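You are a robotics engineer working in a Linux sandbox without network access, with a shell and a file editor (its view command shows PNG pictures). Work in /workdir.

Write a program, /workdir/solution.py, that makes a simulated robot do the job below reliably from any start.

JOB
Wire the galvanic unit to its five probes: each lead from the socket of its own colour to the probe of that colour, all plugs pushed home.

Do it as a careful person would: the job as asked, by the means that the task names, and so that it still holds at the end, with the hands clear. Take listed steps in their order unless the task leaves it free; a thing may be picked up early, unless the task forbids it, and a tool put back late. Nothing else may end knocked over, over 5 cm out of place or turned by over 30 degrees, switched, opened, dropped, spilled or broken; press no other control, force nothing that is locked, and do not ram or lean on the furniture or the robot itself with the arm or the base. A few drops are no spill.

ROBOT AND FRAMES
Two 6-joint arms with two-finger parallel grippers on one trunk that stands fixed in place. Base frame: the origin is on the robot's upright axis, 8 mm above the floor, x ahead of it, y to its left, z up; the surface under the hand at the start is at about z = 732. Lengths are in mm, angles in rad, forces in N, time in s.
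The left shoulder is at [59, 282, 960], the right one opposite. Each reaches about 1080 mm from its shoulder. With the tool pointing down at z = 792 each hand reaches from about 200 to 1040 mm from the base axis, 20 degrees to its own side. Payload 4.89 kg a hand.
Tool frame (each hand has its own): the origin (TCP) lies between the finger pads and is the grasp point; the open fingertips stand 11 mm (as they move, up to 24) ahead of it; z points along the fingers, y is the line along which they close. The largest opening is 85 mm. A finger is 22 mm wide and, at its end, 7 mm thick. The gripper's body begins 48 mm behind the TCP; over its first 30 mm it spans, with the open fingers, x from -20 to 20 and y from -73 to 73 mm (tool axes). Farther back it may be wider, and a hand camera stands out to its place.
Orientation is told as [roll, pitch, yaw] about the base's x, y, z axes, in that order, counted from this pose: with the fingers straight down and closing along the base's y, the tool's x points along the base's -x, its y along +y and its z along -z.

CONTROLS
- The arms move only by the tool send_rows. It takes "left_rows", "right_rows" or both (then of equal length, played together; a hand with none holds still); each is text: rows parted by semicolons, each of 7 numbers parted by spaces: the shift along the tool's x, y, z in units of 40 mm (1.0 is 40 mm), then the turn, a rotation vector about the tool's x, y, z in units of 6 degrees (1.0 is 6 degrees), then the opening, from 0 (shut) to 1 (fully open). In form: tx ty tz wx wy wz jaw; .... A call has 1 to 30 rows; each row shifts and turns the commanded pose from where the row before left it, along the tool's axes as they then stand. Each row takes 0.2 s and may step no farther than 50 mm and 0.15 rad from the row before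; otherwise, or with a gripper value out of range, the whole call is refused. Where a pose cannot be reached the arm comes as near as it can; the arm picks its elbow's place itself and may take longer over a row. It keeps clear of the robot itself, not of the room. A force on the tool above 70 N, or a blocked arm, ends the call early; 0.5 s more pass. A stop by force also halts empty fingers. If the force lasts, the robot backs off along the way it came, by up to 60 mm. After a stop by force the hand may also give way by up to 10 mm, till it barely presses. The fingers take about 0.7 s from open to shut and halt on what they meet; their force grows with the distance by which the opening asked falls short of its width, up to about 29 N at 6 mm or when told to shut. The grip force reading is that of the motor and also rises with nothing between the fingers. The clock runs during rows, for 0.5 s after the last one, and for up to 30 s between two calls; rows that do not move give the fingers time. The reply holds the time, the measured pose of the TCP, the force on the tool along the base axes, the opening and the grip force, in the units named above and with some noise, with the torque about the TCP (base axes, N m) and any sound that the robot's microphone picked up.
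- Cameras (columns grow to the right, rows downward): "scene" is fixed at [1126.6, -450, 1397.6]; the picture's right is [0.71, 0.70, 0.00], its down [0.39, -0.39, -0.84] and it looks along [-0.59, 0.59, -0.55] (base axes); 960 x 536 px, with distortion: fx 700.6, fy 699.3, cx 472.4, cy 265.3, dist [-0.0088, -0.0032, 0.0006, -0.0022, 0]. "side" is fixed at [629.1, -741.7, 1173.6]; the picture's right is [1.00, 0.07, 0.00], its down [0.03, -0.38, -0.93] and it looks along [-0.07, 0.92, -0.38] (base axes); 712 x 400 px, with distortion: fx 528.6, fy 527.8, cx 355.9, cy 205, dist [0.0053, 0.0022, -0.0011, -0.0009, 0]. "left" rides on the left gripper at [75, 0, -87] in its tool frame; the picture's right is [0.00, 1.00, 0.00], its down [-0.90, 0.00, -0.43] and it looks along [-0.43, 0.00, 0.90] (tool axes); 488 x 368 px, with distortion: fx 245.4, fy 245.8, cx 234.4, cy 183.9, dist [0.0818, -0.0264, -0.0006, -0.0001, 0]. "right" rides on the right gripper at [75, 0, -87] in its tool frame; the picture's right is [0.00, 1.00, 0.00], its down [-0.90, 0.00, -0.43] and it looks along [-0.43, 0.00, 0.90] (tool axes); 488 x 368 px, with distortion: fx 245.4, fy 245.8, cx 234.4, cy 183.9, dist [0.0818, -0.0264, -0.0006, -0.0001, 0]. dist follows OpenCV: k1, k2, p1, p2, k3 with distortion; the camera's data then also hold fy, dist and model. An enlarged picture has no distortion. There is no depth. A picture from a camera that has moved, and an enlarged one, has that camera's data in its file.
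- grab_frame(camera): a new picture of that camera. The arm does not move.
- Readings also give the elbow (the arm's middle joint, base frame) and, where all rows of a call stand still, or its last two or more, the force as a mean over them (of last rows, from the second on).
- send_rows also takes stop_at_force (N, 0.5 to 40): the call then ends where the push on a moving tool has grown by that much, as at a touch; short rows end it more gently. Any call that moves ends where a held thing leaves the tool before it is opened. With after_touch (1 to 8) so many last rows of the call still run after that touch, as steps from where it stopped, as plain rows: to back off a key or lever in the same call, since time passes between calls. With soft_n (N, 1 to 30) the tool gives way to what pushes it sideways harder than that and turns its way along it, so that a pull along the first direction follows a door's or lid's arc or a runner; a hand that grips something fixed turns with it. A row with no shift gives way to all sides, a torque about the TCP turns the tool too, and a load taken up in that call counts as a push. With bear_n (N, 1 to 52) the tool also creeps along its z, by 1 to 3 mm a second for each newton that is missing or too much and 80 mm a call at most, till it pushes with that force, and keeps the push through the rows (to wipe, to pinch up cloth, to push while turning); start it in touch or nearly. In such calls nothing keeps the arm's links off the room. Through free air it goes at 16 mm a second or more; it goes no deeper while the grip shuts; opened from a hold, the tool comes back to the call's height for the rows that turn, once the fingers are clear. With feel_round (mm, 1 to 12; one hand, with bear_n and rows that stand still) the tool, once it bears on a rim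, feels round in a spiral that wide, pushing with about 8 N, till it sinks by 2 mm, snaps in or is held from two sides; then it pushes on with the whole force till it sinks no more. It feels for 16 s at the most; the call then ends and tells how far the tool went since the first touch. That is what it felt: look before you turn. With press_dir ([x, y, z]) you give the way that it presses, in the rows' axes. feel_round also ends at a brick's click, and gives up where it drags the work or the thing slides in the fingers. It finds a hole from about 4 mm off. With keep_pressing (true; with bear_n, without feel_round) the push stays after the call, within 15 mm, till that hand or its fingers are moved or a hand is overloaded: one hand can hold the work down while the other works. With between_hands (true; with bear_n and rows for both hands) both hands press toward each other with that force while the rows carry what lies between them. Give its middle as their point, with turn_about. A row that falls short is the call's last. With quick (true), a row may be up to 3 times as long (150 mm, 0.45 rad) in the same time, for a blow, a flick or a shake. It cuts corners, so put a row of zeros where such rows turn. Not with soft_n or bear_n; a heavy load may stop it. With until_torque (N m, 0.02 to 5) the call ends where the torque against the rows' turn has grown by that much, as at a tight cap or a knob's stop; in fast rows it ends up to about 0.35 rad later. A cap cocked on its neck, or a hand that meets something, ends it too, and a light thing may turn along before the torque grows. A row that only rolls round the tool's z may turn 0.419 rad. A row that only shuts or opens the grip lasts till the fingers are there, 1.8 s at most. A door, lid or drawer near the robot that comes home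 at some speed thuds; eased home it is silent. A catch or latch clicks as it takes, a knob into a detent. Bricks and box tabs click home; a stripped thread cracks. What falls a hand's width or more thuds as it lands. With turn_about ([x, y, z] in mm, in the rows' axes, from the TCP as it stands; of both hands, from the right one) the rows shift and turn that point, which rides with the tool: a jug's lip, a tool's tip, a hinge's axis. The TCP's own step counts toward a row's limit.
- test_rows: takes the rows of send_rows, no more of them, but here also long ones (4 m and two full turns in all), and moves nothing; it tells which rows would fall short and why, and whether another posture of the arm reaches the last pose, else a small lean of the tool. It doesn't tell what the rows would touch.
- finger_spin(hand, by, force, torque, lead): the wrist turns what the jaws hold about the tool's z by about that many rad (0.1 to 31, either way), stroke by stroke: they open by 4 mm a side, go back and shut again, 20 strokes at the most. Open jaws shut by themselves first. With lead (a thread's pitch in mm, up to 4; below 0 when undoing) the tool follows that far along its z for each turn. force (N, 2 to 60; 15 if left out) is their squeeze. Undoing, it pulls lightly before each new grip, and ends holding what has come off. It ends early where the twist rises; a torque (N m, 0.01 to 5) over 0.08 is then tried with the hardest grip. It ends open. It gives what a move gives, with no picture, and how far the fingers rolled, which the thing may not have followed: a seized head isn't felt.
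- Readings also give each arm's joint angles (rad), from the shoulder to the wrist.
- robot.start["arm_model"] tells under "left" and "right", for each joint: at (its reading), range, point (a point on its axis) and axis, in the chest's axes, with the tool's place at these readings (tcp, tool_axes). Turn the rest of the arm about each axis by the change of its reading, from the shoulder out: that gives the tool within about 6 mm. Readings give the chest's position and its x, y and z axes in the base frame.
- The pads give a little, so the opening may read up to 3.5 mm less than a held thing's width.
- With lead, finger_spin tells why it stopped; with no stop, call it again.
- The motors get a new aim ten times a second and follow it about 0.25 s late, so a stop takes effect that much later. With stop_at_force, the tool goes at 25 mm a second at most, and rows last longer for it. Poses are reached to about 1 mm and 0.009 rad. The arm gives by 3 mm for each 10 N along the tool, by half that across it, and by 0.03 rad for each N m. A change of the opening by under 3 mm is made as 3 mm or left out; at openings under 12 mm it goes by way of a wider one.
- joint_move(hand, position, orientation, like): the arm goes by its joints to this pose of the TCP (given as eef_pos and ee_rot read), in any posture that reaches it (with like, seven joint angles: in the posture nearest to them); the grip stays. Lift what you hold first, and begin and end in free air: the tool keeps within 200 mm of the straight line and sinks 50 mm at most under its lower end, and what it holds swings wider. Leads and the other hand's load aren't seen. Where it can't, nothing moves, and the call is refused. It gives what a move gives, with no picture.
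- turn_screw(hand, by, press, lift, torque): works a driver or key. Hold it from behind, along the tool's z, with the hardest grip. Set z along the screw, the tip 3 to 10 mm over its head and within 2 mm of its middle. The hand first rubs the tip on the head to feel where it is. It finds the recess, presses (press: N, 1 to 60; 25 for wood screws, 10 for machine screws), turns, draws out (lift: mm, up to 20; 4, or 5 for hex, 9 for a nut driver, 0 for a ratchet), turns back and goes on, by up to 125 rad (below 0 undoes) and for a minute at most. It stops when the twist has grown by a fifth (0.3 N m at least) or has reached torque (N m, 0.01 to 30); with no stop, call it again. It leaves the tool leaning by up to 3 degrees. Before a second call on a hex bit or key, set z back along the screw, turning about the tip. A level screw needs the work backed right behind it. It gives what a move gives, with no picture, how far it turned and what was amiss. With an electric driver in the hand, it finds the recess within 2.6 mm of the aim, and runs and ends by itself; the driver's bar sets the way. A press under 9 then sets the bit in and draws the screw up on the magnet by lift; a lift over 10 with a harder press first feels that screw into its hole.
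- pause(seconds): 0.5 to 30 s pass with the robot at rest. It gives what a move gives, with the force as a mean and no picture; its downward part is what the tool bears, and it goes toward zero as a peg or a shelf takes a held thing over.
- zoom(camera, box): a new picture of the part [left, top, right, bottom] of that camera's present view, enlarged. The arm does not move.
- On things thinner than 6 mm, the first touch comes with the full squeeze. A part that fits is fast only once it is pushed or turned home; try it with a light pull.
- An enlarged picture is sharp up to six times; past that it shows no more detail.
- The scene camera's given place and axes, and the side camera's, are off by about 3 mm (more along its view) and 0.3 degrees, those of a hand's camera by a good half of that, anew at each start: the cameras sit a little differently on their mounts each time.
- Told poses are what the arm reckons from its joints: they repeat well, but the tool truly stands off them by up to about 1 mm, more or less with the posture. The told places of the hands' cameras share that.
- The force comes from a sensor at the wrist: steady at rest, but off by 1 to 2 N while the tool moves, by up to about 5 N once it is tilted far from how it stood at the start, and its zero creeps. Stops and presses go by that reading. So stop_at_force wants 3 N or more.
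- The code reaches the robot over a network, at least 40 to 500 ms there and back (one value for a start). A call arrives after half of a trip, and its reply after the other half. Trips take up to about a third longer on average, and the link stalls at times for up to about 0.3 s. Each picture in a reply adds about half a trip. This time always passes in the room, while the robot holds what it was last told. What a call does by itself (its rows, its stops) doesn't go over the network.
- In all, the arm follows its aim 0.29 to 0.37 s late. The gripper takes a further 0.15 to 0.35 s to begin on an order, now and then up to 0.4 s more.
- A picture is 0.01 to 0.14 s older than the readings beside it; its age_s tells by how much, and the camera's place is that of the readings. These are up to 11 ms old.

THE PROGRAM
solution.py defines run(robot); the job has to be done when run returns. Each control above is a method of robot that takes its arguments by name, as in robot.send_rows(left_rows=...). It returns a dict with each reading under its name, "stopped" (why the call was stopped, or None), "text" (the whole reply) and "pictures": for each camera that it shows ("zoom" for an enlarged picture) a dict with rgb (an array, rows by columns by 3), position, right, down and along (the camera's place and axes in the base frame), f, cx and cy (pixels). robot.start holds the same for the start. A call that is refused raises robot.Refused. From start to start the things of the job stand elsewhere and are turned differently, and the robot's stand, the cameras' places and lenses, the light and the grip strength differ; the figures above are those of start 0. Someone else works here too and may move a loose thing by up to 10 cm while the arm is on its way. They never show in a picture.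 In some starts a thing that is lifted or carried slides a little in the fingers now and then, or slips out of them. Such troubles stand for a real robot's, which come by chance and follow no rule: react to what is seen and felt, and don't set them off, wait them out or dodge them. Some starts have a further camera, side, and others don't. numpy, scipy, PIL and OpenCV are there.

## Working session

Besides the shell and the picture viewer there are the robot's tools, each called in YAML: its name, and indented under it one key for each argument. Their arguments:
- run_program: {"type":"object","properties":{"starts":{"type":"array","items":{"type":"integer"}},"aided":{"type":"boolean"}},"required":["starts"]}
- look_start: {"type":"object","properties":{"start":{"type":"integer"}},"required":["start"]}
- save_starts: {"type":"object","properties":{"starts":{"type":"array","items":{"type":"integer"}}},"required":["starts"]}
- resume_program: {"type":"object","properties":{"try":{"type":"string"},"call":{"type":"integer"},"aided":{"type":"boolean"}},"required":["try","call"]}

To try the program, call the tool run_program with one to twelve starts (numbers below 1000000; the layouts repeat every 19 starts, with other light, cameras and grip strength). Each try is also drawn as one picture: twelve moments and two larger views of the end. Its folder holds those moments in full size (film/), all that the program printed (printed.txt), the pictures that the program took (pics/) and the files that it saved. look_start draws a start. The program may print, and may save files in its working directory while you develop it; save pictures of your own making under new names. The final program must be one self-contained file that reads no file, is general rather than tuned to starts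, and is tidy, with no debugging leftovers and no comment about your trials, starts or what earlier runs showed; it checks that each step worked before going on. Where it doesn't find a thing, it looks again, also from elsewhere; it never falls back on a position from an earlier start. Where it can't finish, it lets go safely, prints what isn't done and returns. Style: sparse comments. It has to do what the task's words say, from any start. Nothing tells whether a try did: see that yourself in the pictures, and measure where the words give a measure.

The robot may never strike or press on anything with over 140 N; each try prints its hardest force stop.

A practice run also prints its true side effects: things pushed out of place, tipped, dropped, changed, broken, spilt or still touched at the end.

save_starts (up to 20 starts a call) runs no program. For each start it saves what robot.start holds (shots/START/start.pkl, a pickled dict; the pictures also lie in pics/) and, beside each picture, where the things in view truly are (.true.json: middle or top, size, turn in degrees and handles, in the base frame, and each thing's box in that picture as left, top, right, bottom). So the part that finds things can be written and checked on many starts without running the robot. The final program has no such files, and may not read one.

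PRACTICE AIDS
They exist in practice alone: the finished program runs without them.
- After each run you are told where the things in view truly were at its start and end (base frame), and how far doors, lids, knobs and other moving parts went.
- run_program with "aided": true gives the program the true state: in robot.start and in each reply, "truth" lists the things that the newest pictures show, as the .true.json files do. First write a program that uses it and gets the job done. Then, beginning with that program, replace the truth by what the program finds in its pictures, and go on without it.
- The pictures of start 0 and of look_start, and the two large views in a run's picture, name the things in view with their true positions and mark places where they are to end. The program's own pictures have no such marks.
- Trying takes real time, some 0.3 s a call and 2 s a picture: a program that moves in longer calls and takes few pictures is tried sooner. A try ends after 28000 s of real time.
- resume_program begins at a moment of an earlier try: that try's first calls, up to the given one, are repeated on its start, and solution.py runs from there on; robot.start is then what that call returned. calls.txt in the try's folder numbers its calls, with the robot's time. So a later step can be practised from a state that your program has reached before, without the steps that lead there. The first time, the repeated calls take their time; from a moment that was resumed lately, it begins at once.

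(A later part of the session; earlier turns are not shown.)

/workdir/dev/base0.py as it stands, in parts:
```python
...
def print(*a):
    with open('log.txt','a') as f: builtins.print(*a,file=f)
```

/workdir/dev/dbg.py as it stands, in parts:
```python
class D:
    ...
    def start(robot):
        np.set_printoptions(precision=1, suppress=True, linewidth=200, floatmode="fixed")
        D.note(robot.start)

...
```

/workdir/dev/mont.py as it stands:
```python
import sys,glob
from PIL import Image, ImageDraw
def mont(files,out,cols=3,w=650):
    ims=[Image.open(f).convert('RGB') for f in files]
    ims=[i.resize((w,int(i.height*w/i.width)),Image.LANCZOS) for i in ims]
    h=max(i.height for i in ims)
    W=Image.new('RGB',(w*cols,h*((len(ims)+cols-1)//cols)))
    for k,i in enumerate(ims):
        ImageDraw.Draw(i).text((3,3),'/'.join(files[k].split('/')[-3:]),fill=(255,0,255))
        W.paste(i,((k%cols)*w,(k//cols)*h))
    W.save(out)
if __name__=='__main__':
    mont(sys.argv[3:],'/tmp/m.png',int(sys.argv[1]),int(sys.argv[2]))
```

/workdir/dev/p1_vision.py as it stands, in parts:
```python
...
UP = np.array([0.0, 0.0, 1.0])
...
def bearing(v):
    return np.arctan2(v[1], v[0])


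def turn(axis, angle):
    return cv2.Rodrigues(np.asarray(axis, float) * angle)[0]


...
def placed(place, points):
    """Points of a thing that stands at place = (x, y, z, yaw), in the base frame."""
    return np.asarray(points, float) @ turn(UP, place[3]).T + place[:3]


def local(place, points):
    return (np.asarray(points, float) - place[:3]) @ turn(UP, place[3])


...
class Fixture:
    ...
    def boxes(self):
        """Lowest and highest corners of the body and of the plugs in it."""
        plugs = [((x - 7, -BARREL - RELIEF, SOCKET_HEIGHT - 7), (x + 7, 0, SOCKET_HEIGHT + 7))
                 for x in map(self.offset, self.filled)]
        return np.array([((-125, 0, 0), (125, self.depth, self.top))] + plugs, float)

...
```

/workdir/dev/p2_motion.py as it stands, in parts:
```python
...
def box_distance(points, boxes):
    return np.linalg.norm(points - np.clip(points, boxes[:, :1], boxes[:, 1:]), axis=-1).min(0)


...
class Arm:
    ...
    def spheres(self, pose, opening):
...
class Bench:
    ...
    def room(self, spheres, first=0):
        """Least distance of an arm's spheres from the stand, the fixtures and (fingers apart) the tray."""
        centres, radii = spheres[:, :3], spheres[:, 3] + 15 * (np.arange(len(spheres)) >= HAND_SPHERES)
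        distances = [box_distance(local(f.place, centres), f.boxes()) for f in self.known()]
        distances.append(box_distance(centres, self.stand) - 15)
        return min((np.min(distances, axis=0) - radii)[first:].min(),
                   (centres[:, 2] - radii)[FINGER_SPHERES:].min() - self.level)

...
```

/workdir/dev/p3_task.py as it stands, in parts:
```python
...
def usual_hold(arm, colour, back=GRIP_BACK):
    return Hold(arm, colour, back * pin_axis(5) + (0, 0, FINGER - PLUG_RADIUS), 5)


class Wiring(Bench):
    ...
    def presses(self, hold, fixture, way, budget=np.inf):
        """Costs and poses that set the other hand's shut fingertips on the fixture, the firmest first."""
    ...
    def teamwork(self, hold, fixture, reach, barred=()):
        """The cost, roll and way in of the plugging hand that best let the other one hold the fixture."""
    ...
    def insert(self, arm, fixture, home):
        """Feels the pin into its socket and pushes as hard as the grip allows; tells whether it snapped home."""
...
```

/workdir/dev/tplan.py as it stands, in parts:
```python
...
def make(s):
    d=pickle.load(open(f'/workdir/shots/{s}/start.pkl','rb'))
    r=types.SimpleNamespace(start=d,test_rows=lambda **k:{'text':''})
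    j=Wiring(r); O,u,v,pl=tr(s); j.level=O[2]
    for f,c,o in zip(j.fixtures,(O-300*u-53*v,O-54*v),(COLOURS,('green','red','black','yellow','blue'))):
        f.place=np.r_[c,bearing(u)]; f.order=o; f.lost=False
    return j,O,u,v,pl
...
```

```bash
cd /workdir; cat dev/dbg.py dev/summ.py dev/tplan.py dev/ed.py dev/build.py; ls runs | tail -30
```

```text
class D:
    LIMIT = 99
    OPEN = ('yelp',)
    n, clock, z, truth, troubles = 0, 0.0, None, {}, 0

    @staticmethod
    def start(robot):
        np.set_printoptions(precision=1, suppress=True, linewidth=200, floatmode="fixed")
        D.note(robot.start)

    @staticmethod
    def preset(job):
        if D.clock > 50:
            for f, o in zip(job.fixtures, (COLOURS, ("green", "red", "black", "yellow", "blue"))):
                f.order = o
                f.filled = {c for c in COLOURS if c[:3] + f.name[0] not in D.OPEN}
                f.latched = set(f.filled)

    @staticmethod
    def note(reply):
        D.clock = reply.get("clock", D.clock)

    @staticmethod
    def log(*a):
        with open("log.txt", "a") as f:
            print("%6.1f" % D.clock, *[("%.2f" % x if isinstance(x, (float, np.floating)) else x) for x in a], file=f)

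    @staticmethod
    def enough(job):
        return sum(len(f.filled) for f in job.fixtures) >= D.LIMIT or D.troubles > 6

    @staticmethod
    def trouble(job, t):
        D.troubles += 1
        D.log("TROUBLE", t)
        p = job.robot.grab_frame(camera="scene")["pictures"]["scene"]
        D.n += 1
        cv2.imwrite("d%03d_trouble.jpg" % D.n, np.asarray(p["rgb"], np.uint8)[..., ::-1])

    @staticmethod
    def zero(arm, home, inward):
        D.z = arm and (arm.force.copy(), home, np.array([cross(inward, UP), inward, UP]))

    @staticmethod
    def sent(bench, arm, part, reply, options):
        D.note(reply)
        extra = [l for l in reply["text"].split("\n") if not l.startswith(("left_", "right_", "clock", "chest", "right joints", "left joints"))]
        extra = [l[:230] for l in extra if "changed by as much as was asked" not in l and not l.startswith(("hardest", "stops so"))]
        if D.z:
            f0, home, M = D.z
            D.log("  . cmd %.1f" % ((part[-1][0] - home[0]) @ M[1] + PIN), "at", M @ (arm.pose[0] - home[0]) + (0, PIN, 0), "F", M @ (arm.force - f0), "w", arm.width, "P", M @ bench.other(arm).force, "STOP" if reply["stopped"] else "", *extra)
        else:
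            D.log("  - " + arm.side[0], len(part), part[-1][0], "err", arm.pose[0] - part[-1][0], "F", arm.force, "w", arm.width, "STOP" if reply["stopped"] else "")
            if extra:
                D.log("TEXT", arm.side, *extra)

    @staticmethod
    def save(name, picture, outlines, mask=None):
        im = (picture.rgb[..., ::-1] * 255).astype(np.uint8).copy()
        im = cv2.resize(im, None, fx=2, fy=2)
        for m, col in ((picture.clear, (255, 255, 0)), (mask, (0, 128, 255))):
            if m is not None:
                cs, _ = cv2.findContours(cv2.resize(m, None, fx=2, fy=2, interpolation=0), cv2.RETR_LIST, cv2.CHAIN_APPROX_NONE)
                cv2.drawContours(im, cs, -1, col, 1)
        for pts in outlines:
            hull = cv2.convexHull(np.clip((picture.project(pts) * 2 + 0.5) * 16, -1e6, 1e6).astype(np.int32))
            cv2.polylines(im, [hull], True, (255, 0, 255), 1, cv2.LINE_AA, 4)
        D.n += 1
        cv2.imwrite("d%03d_%s.jpg" % (D.n, name), im)
        return "d%03d" % D.n

    @staticmethod
    def fixture(f, picture, place, support, hits):
        shapes, hits = [(c, f.mark + ((k - 2) * PITCH, 0, 0)) for k, c in enumerate(f.order)], float(sum(hits))
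        if support > 0.5:
            n = D.save(f.name, picture, [placed(place, s) for _, s in shapes])
            D.log(n, "fix", f.name, place[:3], np.degrees(place[3]), "sup", support, hits, "moved", None if f.place is None else local(f.place, place[:3]), "eye", local(place, picture.eye))
            D.keep(n + f.name, picture, place=f.place, order=f.order, filled=f.filled, fit=place)

    @staticmethod
    def plugs(name, picture, plugs, colour, level):
        if picture:
            n = D.save(name, picture, [placed(p.place, s) for p in plugs for s in (BARREL_SHAPE, cylinder(0, (0, 14), 2))], picture.mask(colour))
            D.log(n, name, *[x for p in plugs for x in (p.place[:3], np.degrees(p.place[3]), "s", float(p.score))])
            D.keep(n + name, picture, colour=colour, level=level, plugs=[tuple(p) for p in plugs])

    @staticmethod
    def keep(name, picture, **info):
        import pickle
        d = dict(picture.__dict__, rgb=(picture.rgb * 255 + 0.5).astype(np.uint8), hsv=None)
        pickle.dump((d, info), open(name + ".pkl", "wb"))

    @staticmethod
    def held(picture, place, support, off, hold, guess, lens):
        n = D.save("held", picture, [placed(place, s) for s in (BARREL_SHAPE, cylinder(0, (0, 14), 2))])
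        D.log("NOTE", n, "t%d" % hold.tilt, "s%.2f" % support, off, "dip%.0f" % lens)
        D.keep(n + "held", picture, hold=tuple(hold)[1:], pose=hold.arm.pose, guess=guess, lens=lens)

    @staticmethod
    def seated(picture, place, support, cover, off, colour, seat):
        n = D.save("seated", picture, [placed(place, BARREL_SHAPE)])
        D.log(n, "SEAT", colour, "s%.2f" % support, "c%.2f" % cover, off)
        D.keep(n + "seated", picture, colour=colour, seat=seat)
import sys,re
for d in sys.argv[1:]:
    out=[]; row=''; pushes=[]; odd=False
    def flush():
        global row,pushes,odd
        if pushes:
            k=[i for i,p in enumerate(pushes) if p[2]]; p=pushes[k[0]] if k else max(pushes,key=lambda p:p[0][1])
            F=max(-q[1][1] for q in (pushes[:k[0]+1] if k else pushes))
            row+=' F%.0f%s'%(F,'' if k else '/no')+('(d%.1f)'%p[0][1] if p[0][1]>16 or p[0][1]<7 else '')
        pushes=[]
    for l in open(d+'/log.txt'):
        V=[[float(x) for x in v.split()] for v in re.findall(r'\[([-\d. ]+)\]',l)]
        if '=====' in l:
            flush(); w=l.split(); row+=' |%.0f %s%s%s'%(float(w[0]),w[2][:3],w[3][0].upper(),w[4][0])
        elif 'SEAT' in l: flush(); row+=(' SEAT' if ' red ' in l else '')+' %.1f%s'%(V[0][0],'' if float(l.split()[4][1:])>0.7 and float(l.split()[5][1:])>0.8 else '(%s %s)'%(l.split()[4],l.split()[5]))
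        elif ' fix ' in l:
            if len(V)>2 and max(map(abs,V[1][:2]))>9: row+=' MOVED-%s%s'%(l.split()[3],V[1][:2])
        elif '  . ' in l: pushes.append((V[0],V[1],'heard: snap' in l))
        elif 'MISS' in l: row+=' MISS'
        elif 'crowding' in l and float(l.split()[2])>0: row+=' crowd'+l.split()[2]
        elif 'TROUBLE' in l: flush(); row+=' !!'+l.split('TROUBLE')[1].strip()[4:44]
        elif 'TEXT' in l: row+=' TEXT('+l.split('TEXT')[1].strip()[:50]+')'
        elif 'no route' in l or 'refused' in l: row+=' NR'
        elif 'NOTE' in l:
            flush(); t=l.split('NOTE')[1].strip()
            if 'dip' in t:
                w=t.split()
                if w[1]!='t5' and not row.endswith(w[1]): row+=' '+w[1]
                if abs(int(w[-1][3:]))>2 or max(map(abs,V[0]))>3.5 or float(w[2][1:])<0.24: row+=' <'+t+'>'
            elif t.startswith('roll'): pass
            else: row+=' '+re.sub(' +',' ',t).replace('BEHIND','B')
    flush(); print(d[5:],row)
import sys,pickle,time,types
sys.path.insert(0,'/workdir'); sys.path.insert(0,'/workdir/dev')
from tv import tr
from solution import *
np.set_printoptions(precision=1,suppress=True)
def make(s):
    d=pickle.load(open(f'/workdir/shots/{s}/start.pkl','rb'))
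    r=types.SimpleNamespace(start=d,test_rows=lambda **k:{'text':''})
    j=Wiring(r); O,u,v,pl=tr(s); j.level=O[2]
    for f,c,o in zip(j.fixtures,(O-300*u-53*v,O-54*v),(COLOURS,('green','red','black','yellow','blue'))):
        f.place=np.r_[c,bearing(u)]; f.order=o; f.lost=False
    return j,O,u,v,pl
def P(fn):
    d,info=pickle.load(open(fn,'rb')); p=Picture.__new__(Picture); p.__dict__.update(d)
    p.rgb=p.rgb.astype(np.float32)/255; p.hsv=cv2.cvtColor(cv2.GaussianBlur(p.rgb,(0,0),0.7),cv2.COLOR_RGB2HSV); return p,info
if __name__=='__main__':
  D.log=lambda *a:None
  for s in map(int,sys.argv[1:]):
    j,O,u,v,pl=make(s); line='%2d '%s; t0=time.time(); tm=0
    for c in ('green','blue','red','black','yellow'):
        for f in j.fixtures:
            t1=time.time()
            a=j.worker(f,c); h=usual_hold(a,c); cost,roll,way=j.teamwork(h,f,3); b=j.other(a)
            tm=max(tm,time.time()-t1)
            a.aim=a.pose=way[0]; a.width=a.opening=12
            if gap(np.vstack([a.spheres(p,60) for p in way]),b.spheres(b.pose,b.width))<70:
                sw=np.vstack([a.spheres(p,60) for p in way]); b.aim=b.pose=max(b_ for b_ in [sorted(j.rest_poses(b),key=lambda p:-min(gap(sw,b.spheres(p,20)),90))[0]])
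            k=None
            for n,(cc,p) in enumerate(itertools.islice(j.presses(h,f,way),14)):
                if j.route(b,shifted(p,25*UP),0,45): k=n; b.aim=b.pose=shifted(p,30*UP); b.width=0; break
            line+=' %s%s:%s%d,%s'%(c[:3],f.name[0],a.side[0].upper(),roll,'NONE' if k is None else '%d,l%.0f,x%.0f'%(k,np.degrees(np.arccos(-p[1][2,2])),round((local(f.place,p[0]+p[1][:,2]*24)[0]-f.offset(c))/46)))
            f.filled.add(c)
    print(line,'max%.1f'%tm,flush=True)
def ed(name,*pairs):
    f=f'/workdir/dev/{name}.py'; s=open(f).read()
    for a,b in zip(pairs[::2],pairs[1::2]):
        assert s.count(a)==1,(s.count(a),a)
        s=s.replace(a,b)
    open(f,'w').write(s)
def between(name,start,end,new):
    f=f'/workdir/dev/{name}.py'; s=open(f).read()
    a=s.index(start); b=s.index(end,a+1) if end else len(s)
    open(f,'w').write(s[:a]+new+s[b:])
import sys,re
final='final' in sys.argv
parts=[open(f'/workdir/dev/{n}.py').read() for n in ('p1_vision','p2_motion','p3_task')]
s=''.join(parts)
if final:
    s=''.join(l for l in s.splitlines(True) if not l.rstrip().endswith('# dbg'))
else:
    d=open('/workdir/dev/dbg.py').read()
    for a in sys.argv[1:]:
        if a.isdigit(): d=d.replace('LIMIT = 99','LIMIT = '+a)
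        elif a.endswith('.py'): d+='\n\n'+open(a).read()
    s+=d
open('/workdir/solution.py','w').write(s)
compile(s,'solution.py','exec'); print(len(s.splitlines()),'lines')
009_start5
010_start20
010_start21
010_start27
010_start28
010_start31
010_start34
014_start27
014_start40
014_start52
014_start72
014_start85
015_start46
015_start59
016_start100
016_start27
016_start71
016_start91
017_start27
018_start27
019_start101
019_start102
019_start103
019_start104
019_start105
019_start106
019_start107
019_start108
019_start109
019_start110
```

```bash
cd /workdir; ls runs/019_start106 | head -30; ls runs/019_start106/film; grep -n "TEXT\|press \|=====" runs/019_start106/log.txt | cut -c1-420 | head -60; cat runs/019_start106/printed.txt | head
```

```text
calls.txt
d001_probe.jpg
d001probe.pkl
d002_unit.jpg
d002unit.pkl
d003_unit.jpg
d003unit.pkl
d004_probe.jpg
d004probe.pkl
d005_unit.jpg
d005unit.pkl
d006_unit.jpg
d006unit.pkl
d007_overview.jpg
d007overview.pkl
d008_hover.jpg
d008hover.pkl
d009_held.jpg
d009held.pkl
d010_unit.jpg
d010unit.pkl
d011_unit.jpg
d011unit.pkl
d012_held.jpg
d012held.pkl
d013_probe.jpg
d013probe.pkl
d014_overview.jpg
d014overview.pkl
d015_hover.jpg
00_0s.png
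01_27s.png
02_67s.png
03_103s.png
04_151s.png
05_206s.png
06_319s.png
07_441s.png
08_575s.png
09_672s.png
10_788s.png
11_890s.png
11:  19.1 ===== green unit right
31:  51.8 press left [-45.1  78.3 127.6] z [-0.1 -0.4 -0.9] met -0.52
52:  84.3 ===== green probe left
72: 123.3 TEXT right the right forearm leant on something, up to 78 N stopped in row 11 (right hand): the arm was blocked (forearm on something outside); the commanded pose is now the measured one
73: 123.3 press right [-102.1   61.1   71.8] z [ 0.5 -0.5 -0.7] met 3.79
75: 125.3 TEXT right the right forearm leant on something, up to 76 N stopped in row 4 (right hand): the arm was blocked (forearm on something outside); the commanded pose is now the measured one
127: 204.1 TEXT left the right forearm leant on something, up to 12 N
129: 206.2 TEXT right the right forearm leant on something, up to 11 N
131: 206.2 ===== green probe left
156: 245.5 press right [-97.8  61.1  74.9] z [ 0.4 -0.7 -0.7] met -0.18
189: 298.2 ===== blue probe left
209: 332.3 press right [84.1 55.6 75.9] z [ 0.6 -0.3 -0.7] met -0.17
231: 368.0 ===== blue unit right
250: 400.2 press left [  0.9  78.3 127.6] z [-0.1 -0.4 -0.9] met -0.81
282: 449.6 ===== red unit right
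302: 483.3 press left [-43.0  73.3 127.6] z [-0.3  0.2 -0.9] met -0.91
325: 520.0 ===== red probe left
344: 548.9 press right [-53.9  55.6  75.9] z [ 0.6 -0.3 -0.7] met -0.07
366: 584.4 ===== black probe left
386: 618.9 press right [-7.9 55.6 75.9] z [ 0.6 -0.3 -0.7] met 0.13
409: 655.5 ===== black unit right
428: 687.5 press left [ 46.9  78.3 127.6] z [-0.1 -0.4 -0.9] met -0.91
450: 722.6 ===== yellow unit right
470: 755.6 press left [-90.3  78.0 127.6] z [-0.2 -0.3 -0.9] met -1.01
503: 807.6 ===== yellow probe left
523: 839.9 press right [38.1 55.6 75.9] z [ 0.6 -0.3 -0.7] met -0.07
the plug did not stay in its socket
All plugs are home.
```

```bash
cd /workdir; sed -n 52,160p runs/019_start106/log.txt | cut -c1-260; ls runs/019_start106/*trouble*; ls runs/019_start106 | grep -v "^d[0-9]"
```

```text
  84.3 ===== green probe left
  89.2   - r 17 [ 446.4 -316.5 1080.0] err [-0.3  0.1  0.2] F [-0.4  0.2  0.3] w 22.80 
  94.9   - l 24 [836.6 103.1 936.3] err [-0.3  0.6 -0.5] F [-0.7  0.4 -0.4] w 84.80 
  94.9 d013 fix probe [745.9 178.9 756.1] 41.73 sup 1.78 2.08 moved [ 0.9 -3.0  6.1] eye [  66.8 -115.4  284.3]
  94.9 d014 overview [880.9 218.6 755.9] 49.77 s 1.50
  94.9 crowding 0 at [128.0 -63.6   5.9] 7.88
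  97.6   - l 6 [862.3 196.5 834.9] err [-0.8  0.3 -0.7] F [ 0.0  0.0 -0.1] w 23.70 
  97.6 d015 hover [880.4 218.5 755.9] 49.85 s 1.50
  99.0   - l 2 [863.6 198.7 800.9] err [ 0.3 -0.2 -0.1] F [ 0.0 -0.2  0.1] w 23.70 
 103.4   - l 30 [865.1 200.4 760.9] err [-0.0 -0.3 14.3] F [0.0 0.1 0.9] w 23.10 STOP
 103.4 touch left 750.32 level 750.03
 104.4   - l 1 [865.1 200.4 775.9] err [-0.0 -0.3 -0.7] F [ 0.0 -0.1  0.3] w 23.70 
 105.9   - l 1 [865.1 200.4 775.9] err [-0.1 -0.3  0.1] F [0.2 0.2 0.5] w 12.00 
 105.9 NOTE d016 t5 s0.33 [ 0.8 -0.8 -1.6] dip-1
 107.8   - l 4 [861.2 195.8 845.9] err [-0.4  0.2  0.1] F [ 0.1  0.2 -0.8] w 12.00 
 111.7   - l 13 [707.8  89.7 854.1] err [-0.4 -0.6  1.0] F [ 1.0  0.2 -0.3] w 12.00 
 111.7 d017 fix probe [744.1 179.9 752.0] 42.08 sup 2.86 2.80 moved [ 0.3 -1.1  1.9] eye [-63.4  23.7 193.5]
 119.3   - r 30 [626.9 156.6 847.0] err [ 0.3  0.4 -0.4] F [-0.8  0.8  2.1] w 0.00 
 120.3   - r 1 [626.9 156.6 832.0] err [0.3 0.6 0.3] F [-0.9  0.6  2.4] w 0.00 
 123.3   - r 11 [626.9 156.6 812.0] err [ 2.1  2.1 13.8] F [-1.1  0.5  1.3] w 0.00 STOP
 123.3 TEXT right the right forearm leant on something, up to 78 N stopped in row 11 (right hand): the arm was blocked (forearm on something outside); the commanded pose is now the measured one
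 123.3 press right [-102.1   61.1   71.8] z [ 0.5 -0.5 -0.7] met 3.79
 125.3   - r 10 [626.9 156.6 825.8] err [ 4.4  3.5 14.3] F [-1.0  0.2  1.5] w 0.00 STOP
 125.3 TEXT right the right forearm leant on something, up to 76 N stopped in row 4 (right hand): the arm was blocked (forearm on something outside); the commanded pose is now the measured one
 125.3 d018 fix probe [744.2 179.9 752.0] 42.16 sup 2.90 2.81 moved [ 0.5 -0.2  1.9] eye [-63.4  23.7 193.5]
 125.3 NOTE d019 t5 s0.31 [-0.2 -0.3 -0.1] dip-0
 125.3 NOTE roll 15 e1.9
 128.2   - l 7 [708.8  89.1 809.1] err [-0.4 -0.7  0.6] F [ 0.8 -0.4  0.5] w 12.00 
 129.9   . cmd -3.0 at [ 0.0 -3.2  0.3] F [-0.6 -0.4 -0.5] w 12.00 P [-0.4  0.6  1.8] 
 132.3   . cmd 2.6 at [-0.1  2.5 -0.1] F [-0.1 -0.7 -0.6] w 12.00 P [-0.3  0.6  1.7] 
 134.1   . cmd 4.4 at [-0.1  3.4  0.0] F [-0.2 -3.7 -1.1] w 12.00 P [-0.3  0.6  1.7] 
 135.8   . cmd 6.2 at [-0.1  3.9  0.3] F [-0.4 -5.2 -1.6] w 12.00 P [-0.3  0.6  1.7] 
 137.6   . cmd 8.0 at [-0.0  5.0  0.4] F [-0.3 -8.3 -0.9] w 12.00 P [-0.3  0.5  1.7] 
 139.4   . cmd 9.8 at [-0.0  7.7  0.5] F [ 0.3 -7.3 -0.4] w 12.00 P [-0.2  0.5  1.7] 
 141.0   . cmd 98.7 at [-7.5 98.2 23.4] F [-0.5  1.4  1.7] w 0.00 P [ 1.0 -8.2 -0.7] STOP the right forearm leant on something, up to 76 N stopped in row 6 (right hand): the arm was blocked (forearm on something outside); the commanded pose is now the measured
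 142.8   . cmd 12.0 at [-0.2  9.2  0.9] F [-2.7 -6.3  0.8] w 12.00 P [-0.6  0.8  2.1]  the right forearm leant on something, up to 32 N
 144.0   . cmd 98.2 at [-4.9 98.3 26.7] F [-0.7  1.6  1.3] w 0.00 P [-0.9 -7.8 -0.5] STOP the right forearm leant on something, up to 75 N stopped in row 4 (right hand): the arm was blocked (forearm on something outside); the commanded pose is now the measured
 145.8   . cmd 14.2 at [-0.2  9.4  1.2] F [-3.6 -6.2  1.6] w 12.00 P [-0.7  0.5  2.1]  the right forearm leant on something, up to 13 N
 147.0   . cmd 98.3 at [-2.8 98.3 30.6] F [-0.9  1.5  1.6] w 0.00 P [-1.2 -7.8 -0.1] STOP the right forearm leant on something, up to 77 N stopped in row 4 (right hand): the arm was blocked (forearm on something outside); the commanded pose is now the measured
 148.8   . cmd 16.5 at [-0.4  9.6  1.5] F [-3.2 -6.8  1.3] w 12.00 P [-0.7  0.1  1.6]  the right forearm leant on something, up to 23 N
 150.8   . cmd 98.3 at [ 0.4 98.5 44.8] F [-0.9  1.4  1.2] w 0.00 P [-1.4 -8.0  0.1] STOP the right forearm leant on something, up to 75 N stopped in row 4 (right hand): the arm was blocked (forearm on something outside); the commanded pose is now the measured
 152.6   . cmd 18.7 at [-0.3  9.8  1.7] F [-4.2 -6.1  2.2] w 12.00 P [-0.4  0.6  1.6] 
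 155.0   . cmd 98.5 at [ 1.8 98.2 48.9] F [-0.6  1.3  1.8] w 0.00 P [-2.9 -7.6  1.4] STOP the right forearm leant on something, up to 75 N stopped in row 6 (right hand): the arm was blocked (forearm on something outside); the commanded pose is now the measured
 156.8   . cmd 20.9 at [-0.4 10.1  2.0] F [-3.8 -6.1  1.2] w 12.00 P [-0.5  0.5  1.6] 
 159.2   . cmd 98.2 at [ 4.1 98.1 51.5] F [-0.7  1.2  1.8] w 0.00 P [-2.6 -7.1  0.7] STOP the right forearm leant on something, up to 76 N stopped in row 6 (right hand): the arm was blocked (forearm on something outside); the commanded pose is now the measured
 161.0   . cmd 23.1 at [-0.2 10.3  2.0] F [-3.6 -6.0  1.3] w 12.00 P [0.3 0.6 1.7] 
 162.6   . cmd 98.1 at [ 5.7 98.1 45.3] F [-0.7  1.6  1.9] w 0.00 P [-2.3 -7.5  0.8] STOP the right forearm leant on something, up to 77 N stopped in row 5 (right hand): the arm was blocked (forearm on something outside); the commanded pose is now the measured
 164.3   . cmd 25.3 at [-0.5 10.8  2.3] F [-2.5 -6.7  0.7] w 12.00 P [-0.5  0.7  2.1]  the right forearm leant on something, up to 29 N
 165.6   . cmd 98.1 at [ 8.8 98.3 48.9] F [-0.7  1.6  1.6] w 0.00 P [-0.6 -7.9 -0.8] STOP the right forearm leant on something, up to 77 N stopped in row 4 (right hand): the arm was blocked (forearm on something outside); the commanded pose is now the measured
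 167.4   . cmd 27.5 at [-0.7 11.4  2.4] F [-3.9 -5.7  3.3] w 12.00 P [-0.8  1.1  1.5]  the right forearm leant on something, up to 15 N
 168.7   . cmd 98.3 at [10.8 98.3 52.8] F [-1.0  1.6  1.6] w 0.00 P [-2.0 -7.6  1.8] STOP the right forearm leant on something, up to 76 N stopped in row 4 (right hand): the arm was blocked (forearm on something outside); the commanded pose is now the measured
 170.4   . cmd 29.7 at [-0.7 11.8  2.9] F [-2.8 -7.0  1.1] w 12.00 P [-1.0  0.8  2.3]  the right forearm leant on something, up to 16 N
 171.7   . cmd 98.3 at [12.2 98.3 56.6] F [-1.2  1.5  1.8] w 0.00 P [-0.9 -8.4 -0.2] STOP the right forearm leant on something, up to 76 N stopped in row 4 (right hand): the arm was blocked (hand on the other arm); the commanded pose is now the measured one
 173.4   . cmd 32.0 at [-1.0 12.4  2.4] F [-2.5 -7.5  0.8] w 12.00 P [-1.6  1.8 -0.0]  the right forearm leant on something, up to 24 N
 174.6   . cmd 98.3 at [13.9 98.1 61.3] F [-2.7  4.2 -2.3] w 0.00 P [-1.4 -9.3  0.1] STOP the right forearm leant on something, up to 75 N stopped in row 3 (right hand): the arm was blocked (hand on the other arm); the commanded pose is now the measured one
 176.3   . cmd 34.2 at [-1.7 13.5  2.3] F [-2.9 -8.6  0.3] w 12.00 P [-1.2  2.0  0.4]  the right forearm leant on something, up to 20 N
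 177.8   . cmd 98.1 at [15.5 98.4 65.9] F [-2.4  5.1 -2.1] w 0.00 P [ -1.1 -10.0  -0.4] STOP the right forearm leant on something, up to 100 N stopped in row 4 (right hand): the arm was blocked (hand on the other arm); the commanded pose is now the measured on
 179.6   . cmd 36.4 at [-1.9 14.8  1.9] F [-3.7 -7.5  0.8] w 12.00 P [-1.2  1.5  1.1]  the right forearm leant on something, up to 20 N
 180.8   . cmd 98.4 at [17.3 98.5 70.5] F [-2.1  4.0 -0.9] w 0.00 P [-1.9 -9.3 -0.1] STOP the right forearm leant on something, up to 75 N stopped in row 4 (right hand): the arm was blocked (hand on the other arm); the commanded pose is now the measured one
 182.6   . cmd 38.6 at [-2.6 15.8  1.7] F [-1.8 -8.6  0.4] w 12.00 P [-1.0  2.0  0.7]  the right forearm leant on something, up to 20 N
 184.2   . cmd 98.5 at [18.2 98.4 76.4] F [-2.3  4.6 -1.5] w 0.00 P [-0.4 -9.7 -0.1] STOP the right forearm leant on something, up to 75 N stopped in row 3 (right hand): the arm was blocked (hand on the other arm); the commanded pose is now the measured one
 185.9   . cmd 40.8 at [-2.9 16.5  1.5] F [-2.9 -7.7  2.1] w 12.00 P [-1.0  2.5  1.3] 
 187.2   . cmd 98.4 at [19.0 98.9 78.4] F [-1.9  3.1  0.5] w 0.00 P [-1.2 -7.7  1.2] STOP the right forearm leant on something, up to 81 N stopped in row 4 (right hand): the arm was blocked (hand on the other arm); the commanded pose is now the measured one
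 189.0   . cmd 43.0 at [-3.7 18.0  1.3] F [-1.0 -8.3 -0.3] w 12.00 P [-2.8  4.0 -3.8]  the right forearm leant on something, up to 43 N
 191.6   . cmd 29.4 at [-3.1  6.0  1.2] F [ 0.3  0.1 -0.8] w 12.00 P [-0.4  0.5  2.5]  the right forearm leant on something, up to 34 N
 192.9   . cmd 29.4 at [-3.3  6.1  1.5] F [ 0.3  0.1 -0.8] w 23.70 P [-0.4  0.6  2.5]  the right forearm leant on something, up to 12 N
 194.7   . cmd -11.8 at [  0.3 -11.8  -0.1] F [-0.2 -0.0 -0.5] w 23.70 P [-0.3  0.6  2.5]  the right forearm leant on something, up to 14 N
 194.7 NOTE BEHIND
 196.4   . cmd 5.0 at [0.2 5.1 0.2] F [ 0.1  0.2 -0.1] w 0.00 P [-0.4  0.5  2.5]  the right forearm leant on something, up to 11 N
 198.0   . cmd 5.0 at [-0.1  5.2 -0.6] F [ 0.1  0.1 -0.1] w 22.80 P [-0.4  0.5  2.5]  the right forearm leant on something, up to 11 N
 199.6   . cmd 1.0 at [-0.1  1.1 -0.3] F [-0.1  0.4  0.2] w 22.80 P [-0.3  0.5  2.5]  the right forearm leant on something, up to 12 N
 199.6 NOTE BEHIND
 201.1   . cmd 1.0 at [-0.3  1.2  0.0] F [ 0.0  0.0 -0.0] w 0.00 P [-0.3  0.5  2.5]  the right forearm leant on something, up to 12 N
 202.5   . cmd 1.0 at [0.6 1.5 0.1] F [ 0.0 -0.1 -0.1] w 22.80 P [-0.3  0.6  2.5]  the right forearm leant on something, up to 11 N
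 204.1   - l 4 [736.4  78.6 859.1] err [-0.2  0.3  0.3] F [ 0.1 -0.4 -0.3] w 22.80 
 204.1 TEXT left the right forearm leant on something, up to 12 N
 206.2   - r 7 [652.5 179.6 942.5] err [ 1.2  0.3 -0.9] F [-0.3 -0.2  2.4] w 0.00 
 206.2 TEXT right the right forearm leant on something, up to 11 N
 206.2 TROUBLE the plug did not stay in its socket
 206.2 ===== green probe left
 211.7   - r 16 [ 446.4 -316.5 1080.2] err [ 0.3  0.8 -0.5] F [0.0 0.0 0.4] w 0.00 
 215.6   - l 15 [852.8 193.6 936.3] err [ 0.2  0.1 -0.5] F [-0.3 -0.1 -0.5] w 85.20 
 215.6 d021 fix probe [739.2 182.2 752.8] 39.28 sup 2.97 3.60 moved [-1.6  4.9  2.6] eye [144.7 -60.2 287.4]
 215.6 d022 overview
 218.1   - l 5 [837.5 102.7 936.4] err [-0.4 -0.1 -0.3] F [ 0.0  0.9 -0.5] w 85.20 
 218.1 d023 fix probe [741.4 179.1 759.6] 38.84 sup 1.78 2.02 moved [-2.1  1.2  9.4] eye [  76.1 -116.3  280.9]
 218.1 d024 overview [669.9  99.6 756.1] 169.72 s 1.50
 218.1 crowding 0 at [-108.4   -9.8    5.9] 127.55
 223.4   - l 19 [712.6  91.9 836.0] err [0.2 0.2 0.4] F [ 0.9 -0.3 -0.4] w 22.80 
 223.4 d025 hover [669.8  98.3 756.1] 171.11 s 1.50
 224.8   - l 2 [698.3  93.9 794.6] err [-0.3  0.3  0.4] F [ 0.6 -0.6  0.0] w 22.80 
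 227.7   - l 25 [695.0  94.4 759.6] err [ 0.1  0.1 16.2] F [0.6 0.4 0.9] w 22.80 STOP
 227.7 touch left 750.33 level 750.17
 228.7   - l 1 [695.0  94.4 776.5] err [0.3 0.1 0.5] F [0.5 0.2 0.2] w 22.80 
 230.2   - l 1 [695.0  94.4 776.5] err [0.3 0.1 0.3] F [0.5 0.0 0.1] w 12.00 
 230.2 NOTE d026 t10 s0.30 [ 1.3 -0.4 -3.0] dip0
 232.0   - l 4 [707.2  92.5 846.5] err [-0.4  0.0  0.1] F [ 0.4  0.0 -0.8] w 12.00 
 234.7   - l 8 [707.5  85.2 855.5] err [ 0.4 -0.3 -0.1] F [ 0.6  0.5 -1.1] w 12.00 
 234.7 d027 fix probe [738.0 181.8 752.6] 39.34 sup 3.43 3.46 moved [-2.8  5.4  2.3] eye [-79.6   2.9 202.2]
 236.6   - l 2 [696.8  89.4 855.5] err [0.1 0.0 0.4] F [ 1.2 -0.1 -0.8] w 12.00 
 236.6 d028 fix probe [738.3 181.8 752.5] 39.33 sup 3.42 3.36 moved [ 0.4 -0.6  2.2] eye [-82.0  12.9 202.7]
 242.1   - r 21 [623.6 167.2 850.2] err [ 0.3 -0.2 -1.2] F [-0.8  0.3  1.4] w 0.00 
 243.1   - r 1 [623.6 167.2 835.2] err [ 0.2  0.1 -0.9] F [-1.0  0.7  2.4] w 0.00 
 245.5   - r 11 [623.6 167.2 815.2] err [0.2 0.2 9.8] F [-0.4  0.3  3.1] w 0.00 STOP
 245.5 press right [-97.8  61.1  74.9] z [ 0.4 -0.7 -0.7] met -0.18
 248.3   - r 10 [623.6 167.2 825.0] err [-0.3  0.4 -0.2] F [-5.0 -5.3 38.4] w 0.00 
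 248.3 d029 fix probe [738.2 181.8 752.9] 39.31 sup 3.28 3.34 moved [ 0.1 -0.3  2.6] eye [-82.7  13.4 203.2]
 248.3 NOTE d030 t10 s0.32 [ 0.3 -0.4 -1.1] dip0
 248.3 NOTE roll 5 e2.6
runs/019_start106/d020_trouble.jpg
calls.txt
film
film.png
log.txt
pics
printed.txt
solution.py
```

```bash
cd /workdir; python3 dev/build.py; cat > /tmp/t1.py <<'E'
import sys; sys.path.insert(0,'/workdir/dev')
from tplan import *
D.log=lambda *a:None
j,O,u,v,pl=make(11)
print(O,np.degrees(bearing(u)), j.robot.start['chest position'])
box,hol=j.fixtures
print(box.place,hol.place)
hol.place=np.array([744.1,179.9,750.2,np.radians(42.08)]); j.level=750.2
box.place=np.r_[placed(hol.place,(-300,1,0)),hol.place[3]]
box.filled.add('green')
a=j.arms[0]; h=usual_hold(a,'green'); cost,roll,way=j.teamwork(h,hol,3); print(cost,roll)
b=j.arms[1]
for n,(cc,p) in enumerate(itertools.islice(j.presses(h,hol,way),6)):
    S=b.spheres(p,0)
    print(cc,p[0],p[1][:,2]@turn(UP,hol.place[3]), j.room(S,12))
    if n==0:
        for k,s in enumerate(S):
            if k>=28: print(k,s,local(box.place,s[:3]), box_distance(local(box.place,s[None,:3]),box.boxes())-s[3])
E
python3 /tmp/t1.py; grep "fix unit" runs/019_start106/log.txt | head -8 | cut -c1-120; cat shots/11/pics/*scene.true.json | head -c 2500
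```

```text
1592 lines
[708.4 218.5 749.7] 42.07453758139358 [0.1, 0.2, 959.9]
[521.2 -21.9 749.7   0.7] [744.6 178.4 749.7   0.7]
96.39179999999999 20
36.391799999999996 [635.1 156.4 827. ] [ 0.4 -0.4 -0.8] 12.701943567206222
28 [594.3 158.5 881.3  22. ] [174.5  83.5 131.1] [34.9]
29 [512.4 162.7 857.1  23. ] [116.5 141.5 106.9] [12.7]
30 [524.5 162.1 887.5  16. ] [125.1 132.9 137.3] [27.6]
31 [605.3 157.9 929.7  24. ] [182.3  75.7 179.5] [71.6]
32 [567.8 159.9 916.4  41. ] [155.7 102.3 166.2] [29.3]
33 [548.  160.9 942.8  41. ] [141.7 116.3 192.6] [50.7]
34 [526.9 161.9 970.7  41. ] [126.8 131.2 220.5] [79.2]
35 [505.9 163.  998.7  41. ] [111.9 146.1 248.5] [109.9]
36 [ 480.1  164.3 1033.    47. ] [ 93.6 164.4 282.8] [142.1]
37 [ 502.6  175.9 1029.6   47. ] [118.1 157.9 279.4] [136.9]
38 [ 479.1  154.  1012.8   47. ] [ 86.  157.4 262.6] [120.6]
39 [455.6 132.1 995.9  47. ] [ 53.9 156.9 245.7] [104.5]
40 [432.1 110.3 979.1  47. ] [ 21.8 156.4 228.9] [88.6]
41 [408.6  88.4 962.3  47. ] [-10.3 155.9 212.1] [72.9]
42 [424.8 103.5 973.9  47. ] [ 11.8 156.2 223.7] [83.7]
43 [451.9  74.4 973.9  47. ] [ 12.4 116.5 223.7] [74.1]
44 [479.1  45.3 973.9  47. ] [ 13.1  76.7 223.7] [73.7]
45 [506.2  16.2 973.9  47. ] [ 13.7  37.  223.7] [73.7]
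46 [533.3 -12.8 973.9  47. ] [ 14.3  -2.8 223.7] [73.7]
47 [516.2   5.4 973.9  48. ] [ 13.9  22.2 223.7] [72.7]
48 [ 492.2  -17.  1002.4   48. ] [-18.9  21.7 252.2] [101.2]
49 [ 468.1  -39.4 1031.    48. ] [-51.8  21.2 280.8] [129.8]
50 [ 444.   -61.9 1059.5   48. ] [-84.7  20.7 309.3] [158.3]
51 [ 420.   -84.3 1088.1   48. ] [-117.6   20.1  337.9] [186.9]
52 [ 395.9 -106.7 1116.6   48. ] [-150.5   19.6  366.4] [216.6]
53 [ 371.8 -129.2 1145.1   48. ] [-183.4   19.1  394.9] [249.7]
54 [ 347.8 -151.6 1173.7   48. ] [-216.3   18.6  423.5] [285.2]
55 [ 323.7 -174.  1202.2   48. ] [-249.2   18.   452. ] [322.5]
56 [ 299.6 -196.5 1230.8   48. ] [-282.1   17.5  480.6] [361.]
57 [ 299.6 -196.5 1230.8   68. ] [-282.1   17.5  480.6] [341.]
58 [ 248.5 -141.6 1230.8   68. ] [-283.3   92.5  480.6] [341.4]
59 [ 197.4  -86.8 1230.8   68. ] [-284.5  167.5  480.6] [346.5]
60 [ 205.5  -95.5 1230.8   65. ] [-284.3  155.5  480.6] [347.8]
61 [ 165.6 -132.8 1185.6   65. ] [-338.9  154.6  435.4] [333.3]
62 [ 125.7 -170.  1140.5   65. ] [-393.5  153.8  390.3] [331.1]
63 [  85.8 -207.2 1095.3   65. ] [-448.   152.9  345.1] [341.4]
64 [  45.8 -244.4 1050.2   65. ] [-502.6  152.   300. ] [363.4]
65 [   5.9 -281.6 1005.    65. ] [-557.2  151.1  254.8] [395.3]
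66 [ -34.  -318.9  959.9   65. ] [-611.8  150.3  209.7] [435.3]
53.70419999999999 [633.  158.9 826.1] [ 0.3 -0.6 -0.7] 8.517395126884495
53.70419999999999 [629.6 156.7 823.4] [ 0.5 -0.5 -0.7] 2.158621064492211
53.70419999999999 [632.5 156.6 826.1] [ 0.5 -0.5 -0.7] 6.487209644907519
53.70419999999999 [629.6 156.7 823.4] [ 0.5 -0.5 -0.7] 2.1586210644922215
76.5894 [631.9 162.4 825.1] [ 0.2 -0.7 -0.7] 9.55292364564723
   7.7 d002 fix unit [521.6 -22.8 747.3] 41.81 sup 4.93 3.89 moved None eye [-50.6   7.9 359.0]
   9.9 d003 fix unit [521.4 -22.6 747.4] 41.82 sup 4.62 3.38 moved [ 0.0  1.8 -5.4] eye [  0.3  10.7 398.8]
  19.1 d005 fix unit [523.4 -20.3 746.7] 41.71 sup 2.84 3.00 moved [ 3.0  1.8 -0.8] eye [ -70.6 -122.1  291.2]
  22.7 d006 fix unit [523.4 -20.2 746.8] 41.72 sup 3.00 3.00 moved [ 3.1  1.9 -0.6] eye [ -70.7 -122.1  291.1]
  39.8 d010 fix unit [521.5 -24.1 748.2] 41.85 sup 3.53 3.43 moved [-0.9  0.2 -1.9] eye [ 10.9  23.2 201.8]
  54.6 d011 fix unit [521.5 -24.3 748.2] 41.82 sup 3.54 3.37 moved [-0.3 -0.0 -1.8] eye [ 10.5  23.6 202.2]
 372.8 d038 fix unit [523.5 -19.9 746.6] 41.66 sup 3.00 3.00 moved [ 4.2  2.2 -3.7] eye [ -71.4 -122.0  294.4]
 389.5 d042 fix unit [522.0 -23.2 748.6] 41.87 sup 2.97 2.50 moved [ 0.9  0.7 -1.7] eye [ 55.5  22.4 199.1]
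{"time_s": 0.0, "things": [{"name": "yellow lead", "centre": [791.0, -37.0, 752.0], "corners": [[629.0, -185.0, 756.0], [955.0, 109.0, 756.0], [955.0, 109.0, 756.0], [629.0, -185.0, 756.0]], "top_z": 756.0, "box": [428, 366, 735, 457]}, {"name": "yellow plug", "centre": [611.0, -201.0, 756.0], "size": [12.0, 12.0, 52.0], "yaw": -49.0, "tilt": 90, "foot_top_z": [749.0, 763.0], "box": [380, 452, 429, 471]}, {"name": "yellow plug", "centre": [973.0, 125.0, 756.0], "size": [12.0, 12.0, 52.0], "yaw": 133.0, "tilt": 90, "foot_top_z": [749.0, 763.0], "box": [733, 356, 763, 370]}, {"name": "black lead", "centre": [710.0, -67.0, 752.0], "corners": [[548.0, -215.0, 756.0], [874.0, 80.0, 756.0], [874.0, 80.0, 756.0], [548.0, -215.0, 756.0]], "top_z": 756.0, "box": [344, 368, 672, 461]}, {"name": "black plug", "centre": [530.0, -231.0, 756.0], "size": [12.0, 12.0, 52.0], "yaw": 155.0, "tilt": 90, "foot_top_z": [750.0, 762.0], "box": [293, 457, 345, 475]}, {"name": "black plug", "centre": [892.0, 96.0, 756.0], "size": [12.0, 12.0, 52.0], "yaw": -55.0, "tilt": 90, "foot_top_z": [750.0, 762.0], "box": [669, 359, 701, 372]}, {"name": "red lead", "centre": [747.0, 11.0, 752.0], "corners": [[586.0, -138.0, 756.0], [912.0, 157.0, 756.0], [912.0, 157.0, 756.0], [586.0, -138.0, 756.0]], "top_z": 756.0, "box": [406, 346, 700, 426]}, {"name": "red plug", "centre": [568.0, -154.0, 756.0], "size": [12.0, 12.0, 52.0], "yaw": 133.0, "tilt": 90, "foot_top_z": [749.0, 763.0], "box": [361, 422, 406, 438]}, {"name": "red plug", "centre": [930.0, 173.0, 756.0], "size": [12.0, 12.0, 52.0], "yaw": -49.0, "tilt": 90, "foot_top_z": [749.0, 763.0], "box": [698, 338, 727, 350]}, {"name": "blue lead", "centre": [666.0, -18.0, 752.0], "corners": [[503.0, -165.0, 756.0], [830.0, 129.0, 756.0], [830.0, 129.0, 756.0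], [503.0, -165.0, 756.0]], "top_z": 756.0, "box": [328, 348, 639, 429]}, {"name": "blue plug", "centre": [485.0, -182.0, 756.0], "size": [12.0, 12.0, 52.0], "yaw": -49.0, "tilt": 90, "foot_top_z": [749.0, 763.0], "box": [281, 424, 329, 440]}, {"name": "blue plug", "centre": [847.0, 145.0, 756.0], "size": [12.0, 12.0, 52.0], "yaw": 133.0, "tilt": 90, "foot_top_z": [749.0, 763.0], "box": [636, 339, 668, 351]}, {"name": "green lead", "centre": [703.0, 60.0, 752.0], "corners": [[541.0, -88.0, 756.0], [868.0, 207.0, 756.0], [868.0, 207.0, 756.0], [541.0, -88.0, 756.0]], "top_z": 756.0, "box": [386, 328, 668, 398]}, {"name": "green plug", "centre": [523.0, -104.0, 756.0], "size": [12.0, 12.0,
```

View /workdir/runs/019_start106/film/04_151s.png

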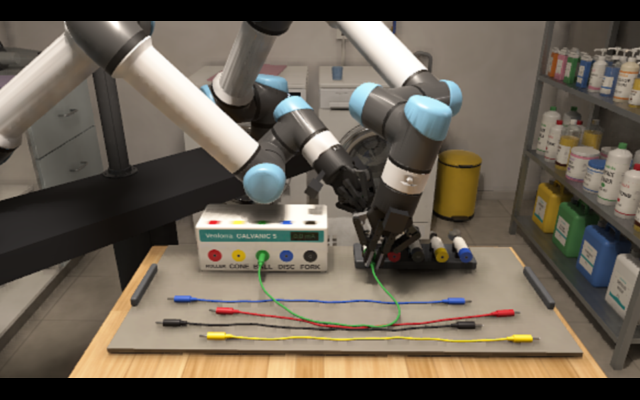

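```bash
cd /workdir; ls runs/019_start106/pics | head -30; python3 - <<'E'
import json,glob
for f in glob.glob('/workdir/shots/11/pics/*.true.json'):
    print(f)
    for t in json.load(open(f))['things']:
        if 'lead' not in t['name'] and 'plug' not in t['name']: print('  ',t)
E
python3 dev/mont.py 2 800 runs/019_start106/film/00_0s.png runs/019_start106/film/04_151s.png runs/019_start106/d020_trouble.jpg runs/019_start106/d018_probe.jpg
```

```text
000_left.json
000_left.png
000_right.json
000_right.png
000_scene.json
000_scene.png
000_side.json
000_side.png
001_scene.json
001_scene.png
002_side.json
002_side.png
005_left.json
005_left.png
006_scene.json
006_scene.png
007_side.json
007_side.png
010_right.json
010_right.png
014_right.json
014_right.png
017_left.json
017_left.png
021_right.json
021_right.png
025_right.json
025_right.png
028_zoom.json
028_zoom.png
/workdir/shots/11/pics/000_side.true.json
   {'name': 'galvanic unit', 'centre': [486.0, 17.0, 801.0], 'size': [250.0, 105.0, 103.0], 'yaw': 42.0, 'tilt': 0, 'foot_top_z': [750.0, 853.0], 'box': [232, 193, 368, 270]}
/workdir/shots/11/pics/000_scene.true.json
   {'name': 'galvanic unit', 'centre': [486.0, 17.0, 801.0], 'size': [250.0, 105.0, 103.0], 'yaw': 42.0, 'tilt': 0, 'foot_top_z': [750.0, 853.0], 'box': [272, 264, 476, 391]}
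/workdir/shots/11/pics/000_right.true.json
   {'name': 'galvanic unit', 'centre': [486.0, 17.0, 801.0], 'size': [250.0, 105.0, 103.0], 'yaw': 42.0, 'tilt': 0, 'foot_top_z': [750.0, 853.0], 'box': [290, -13, 471, 177]}
/workdir/shots/11/pics/000_left.true.json
   {'name': 'galvanic unit', 'centre': [486.0, 17.0, 801.0], 'size': [250.0, 105.0, 103.0], 'yaw': 42.0, 'tilt': 0, 'foot_top_z': [750.0, 853.0], 'box': [-12, -13, 211, 180]}
```

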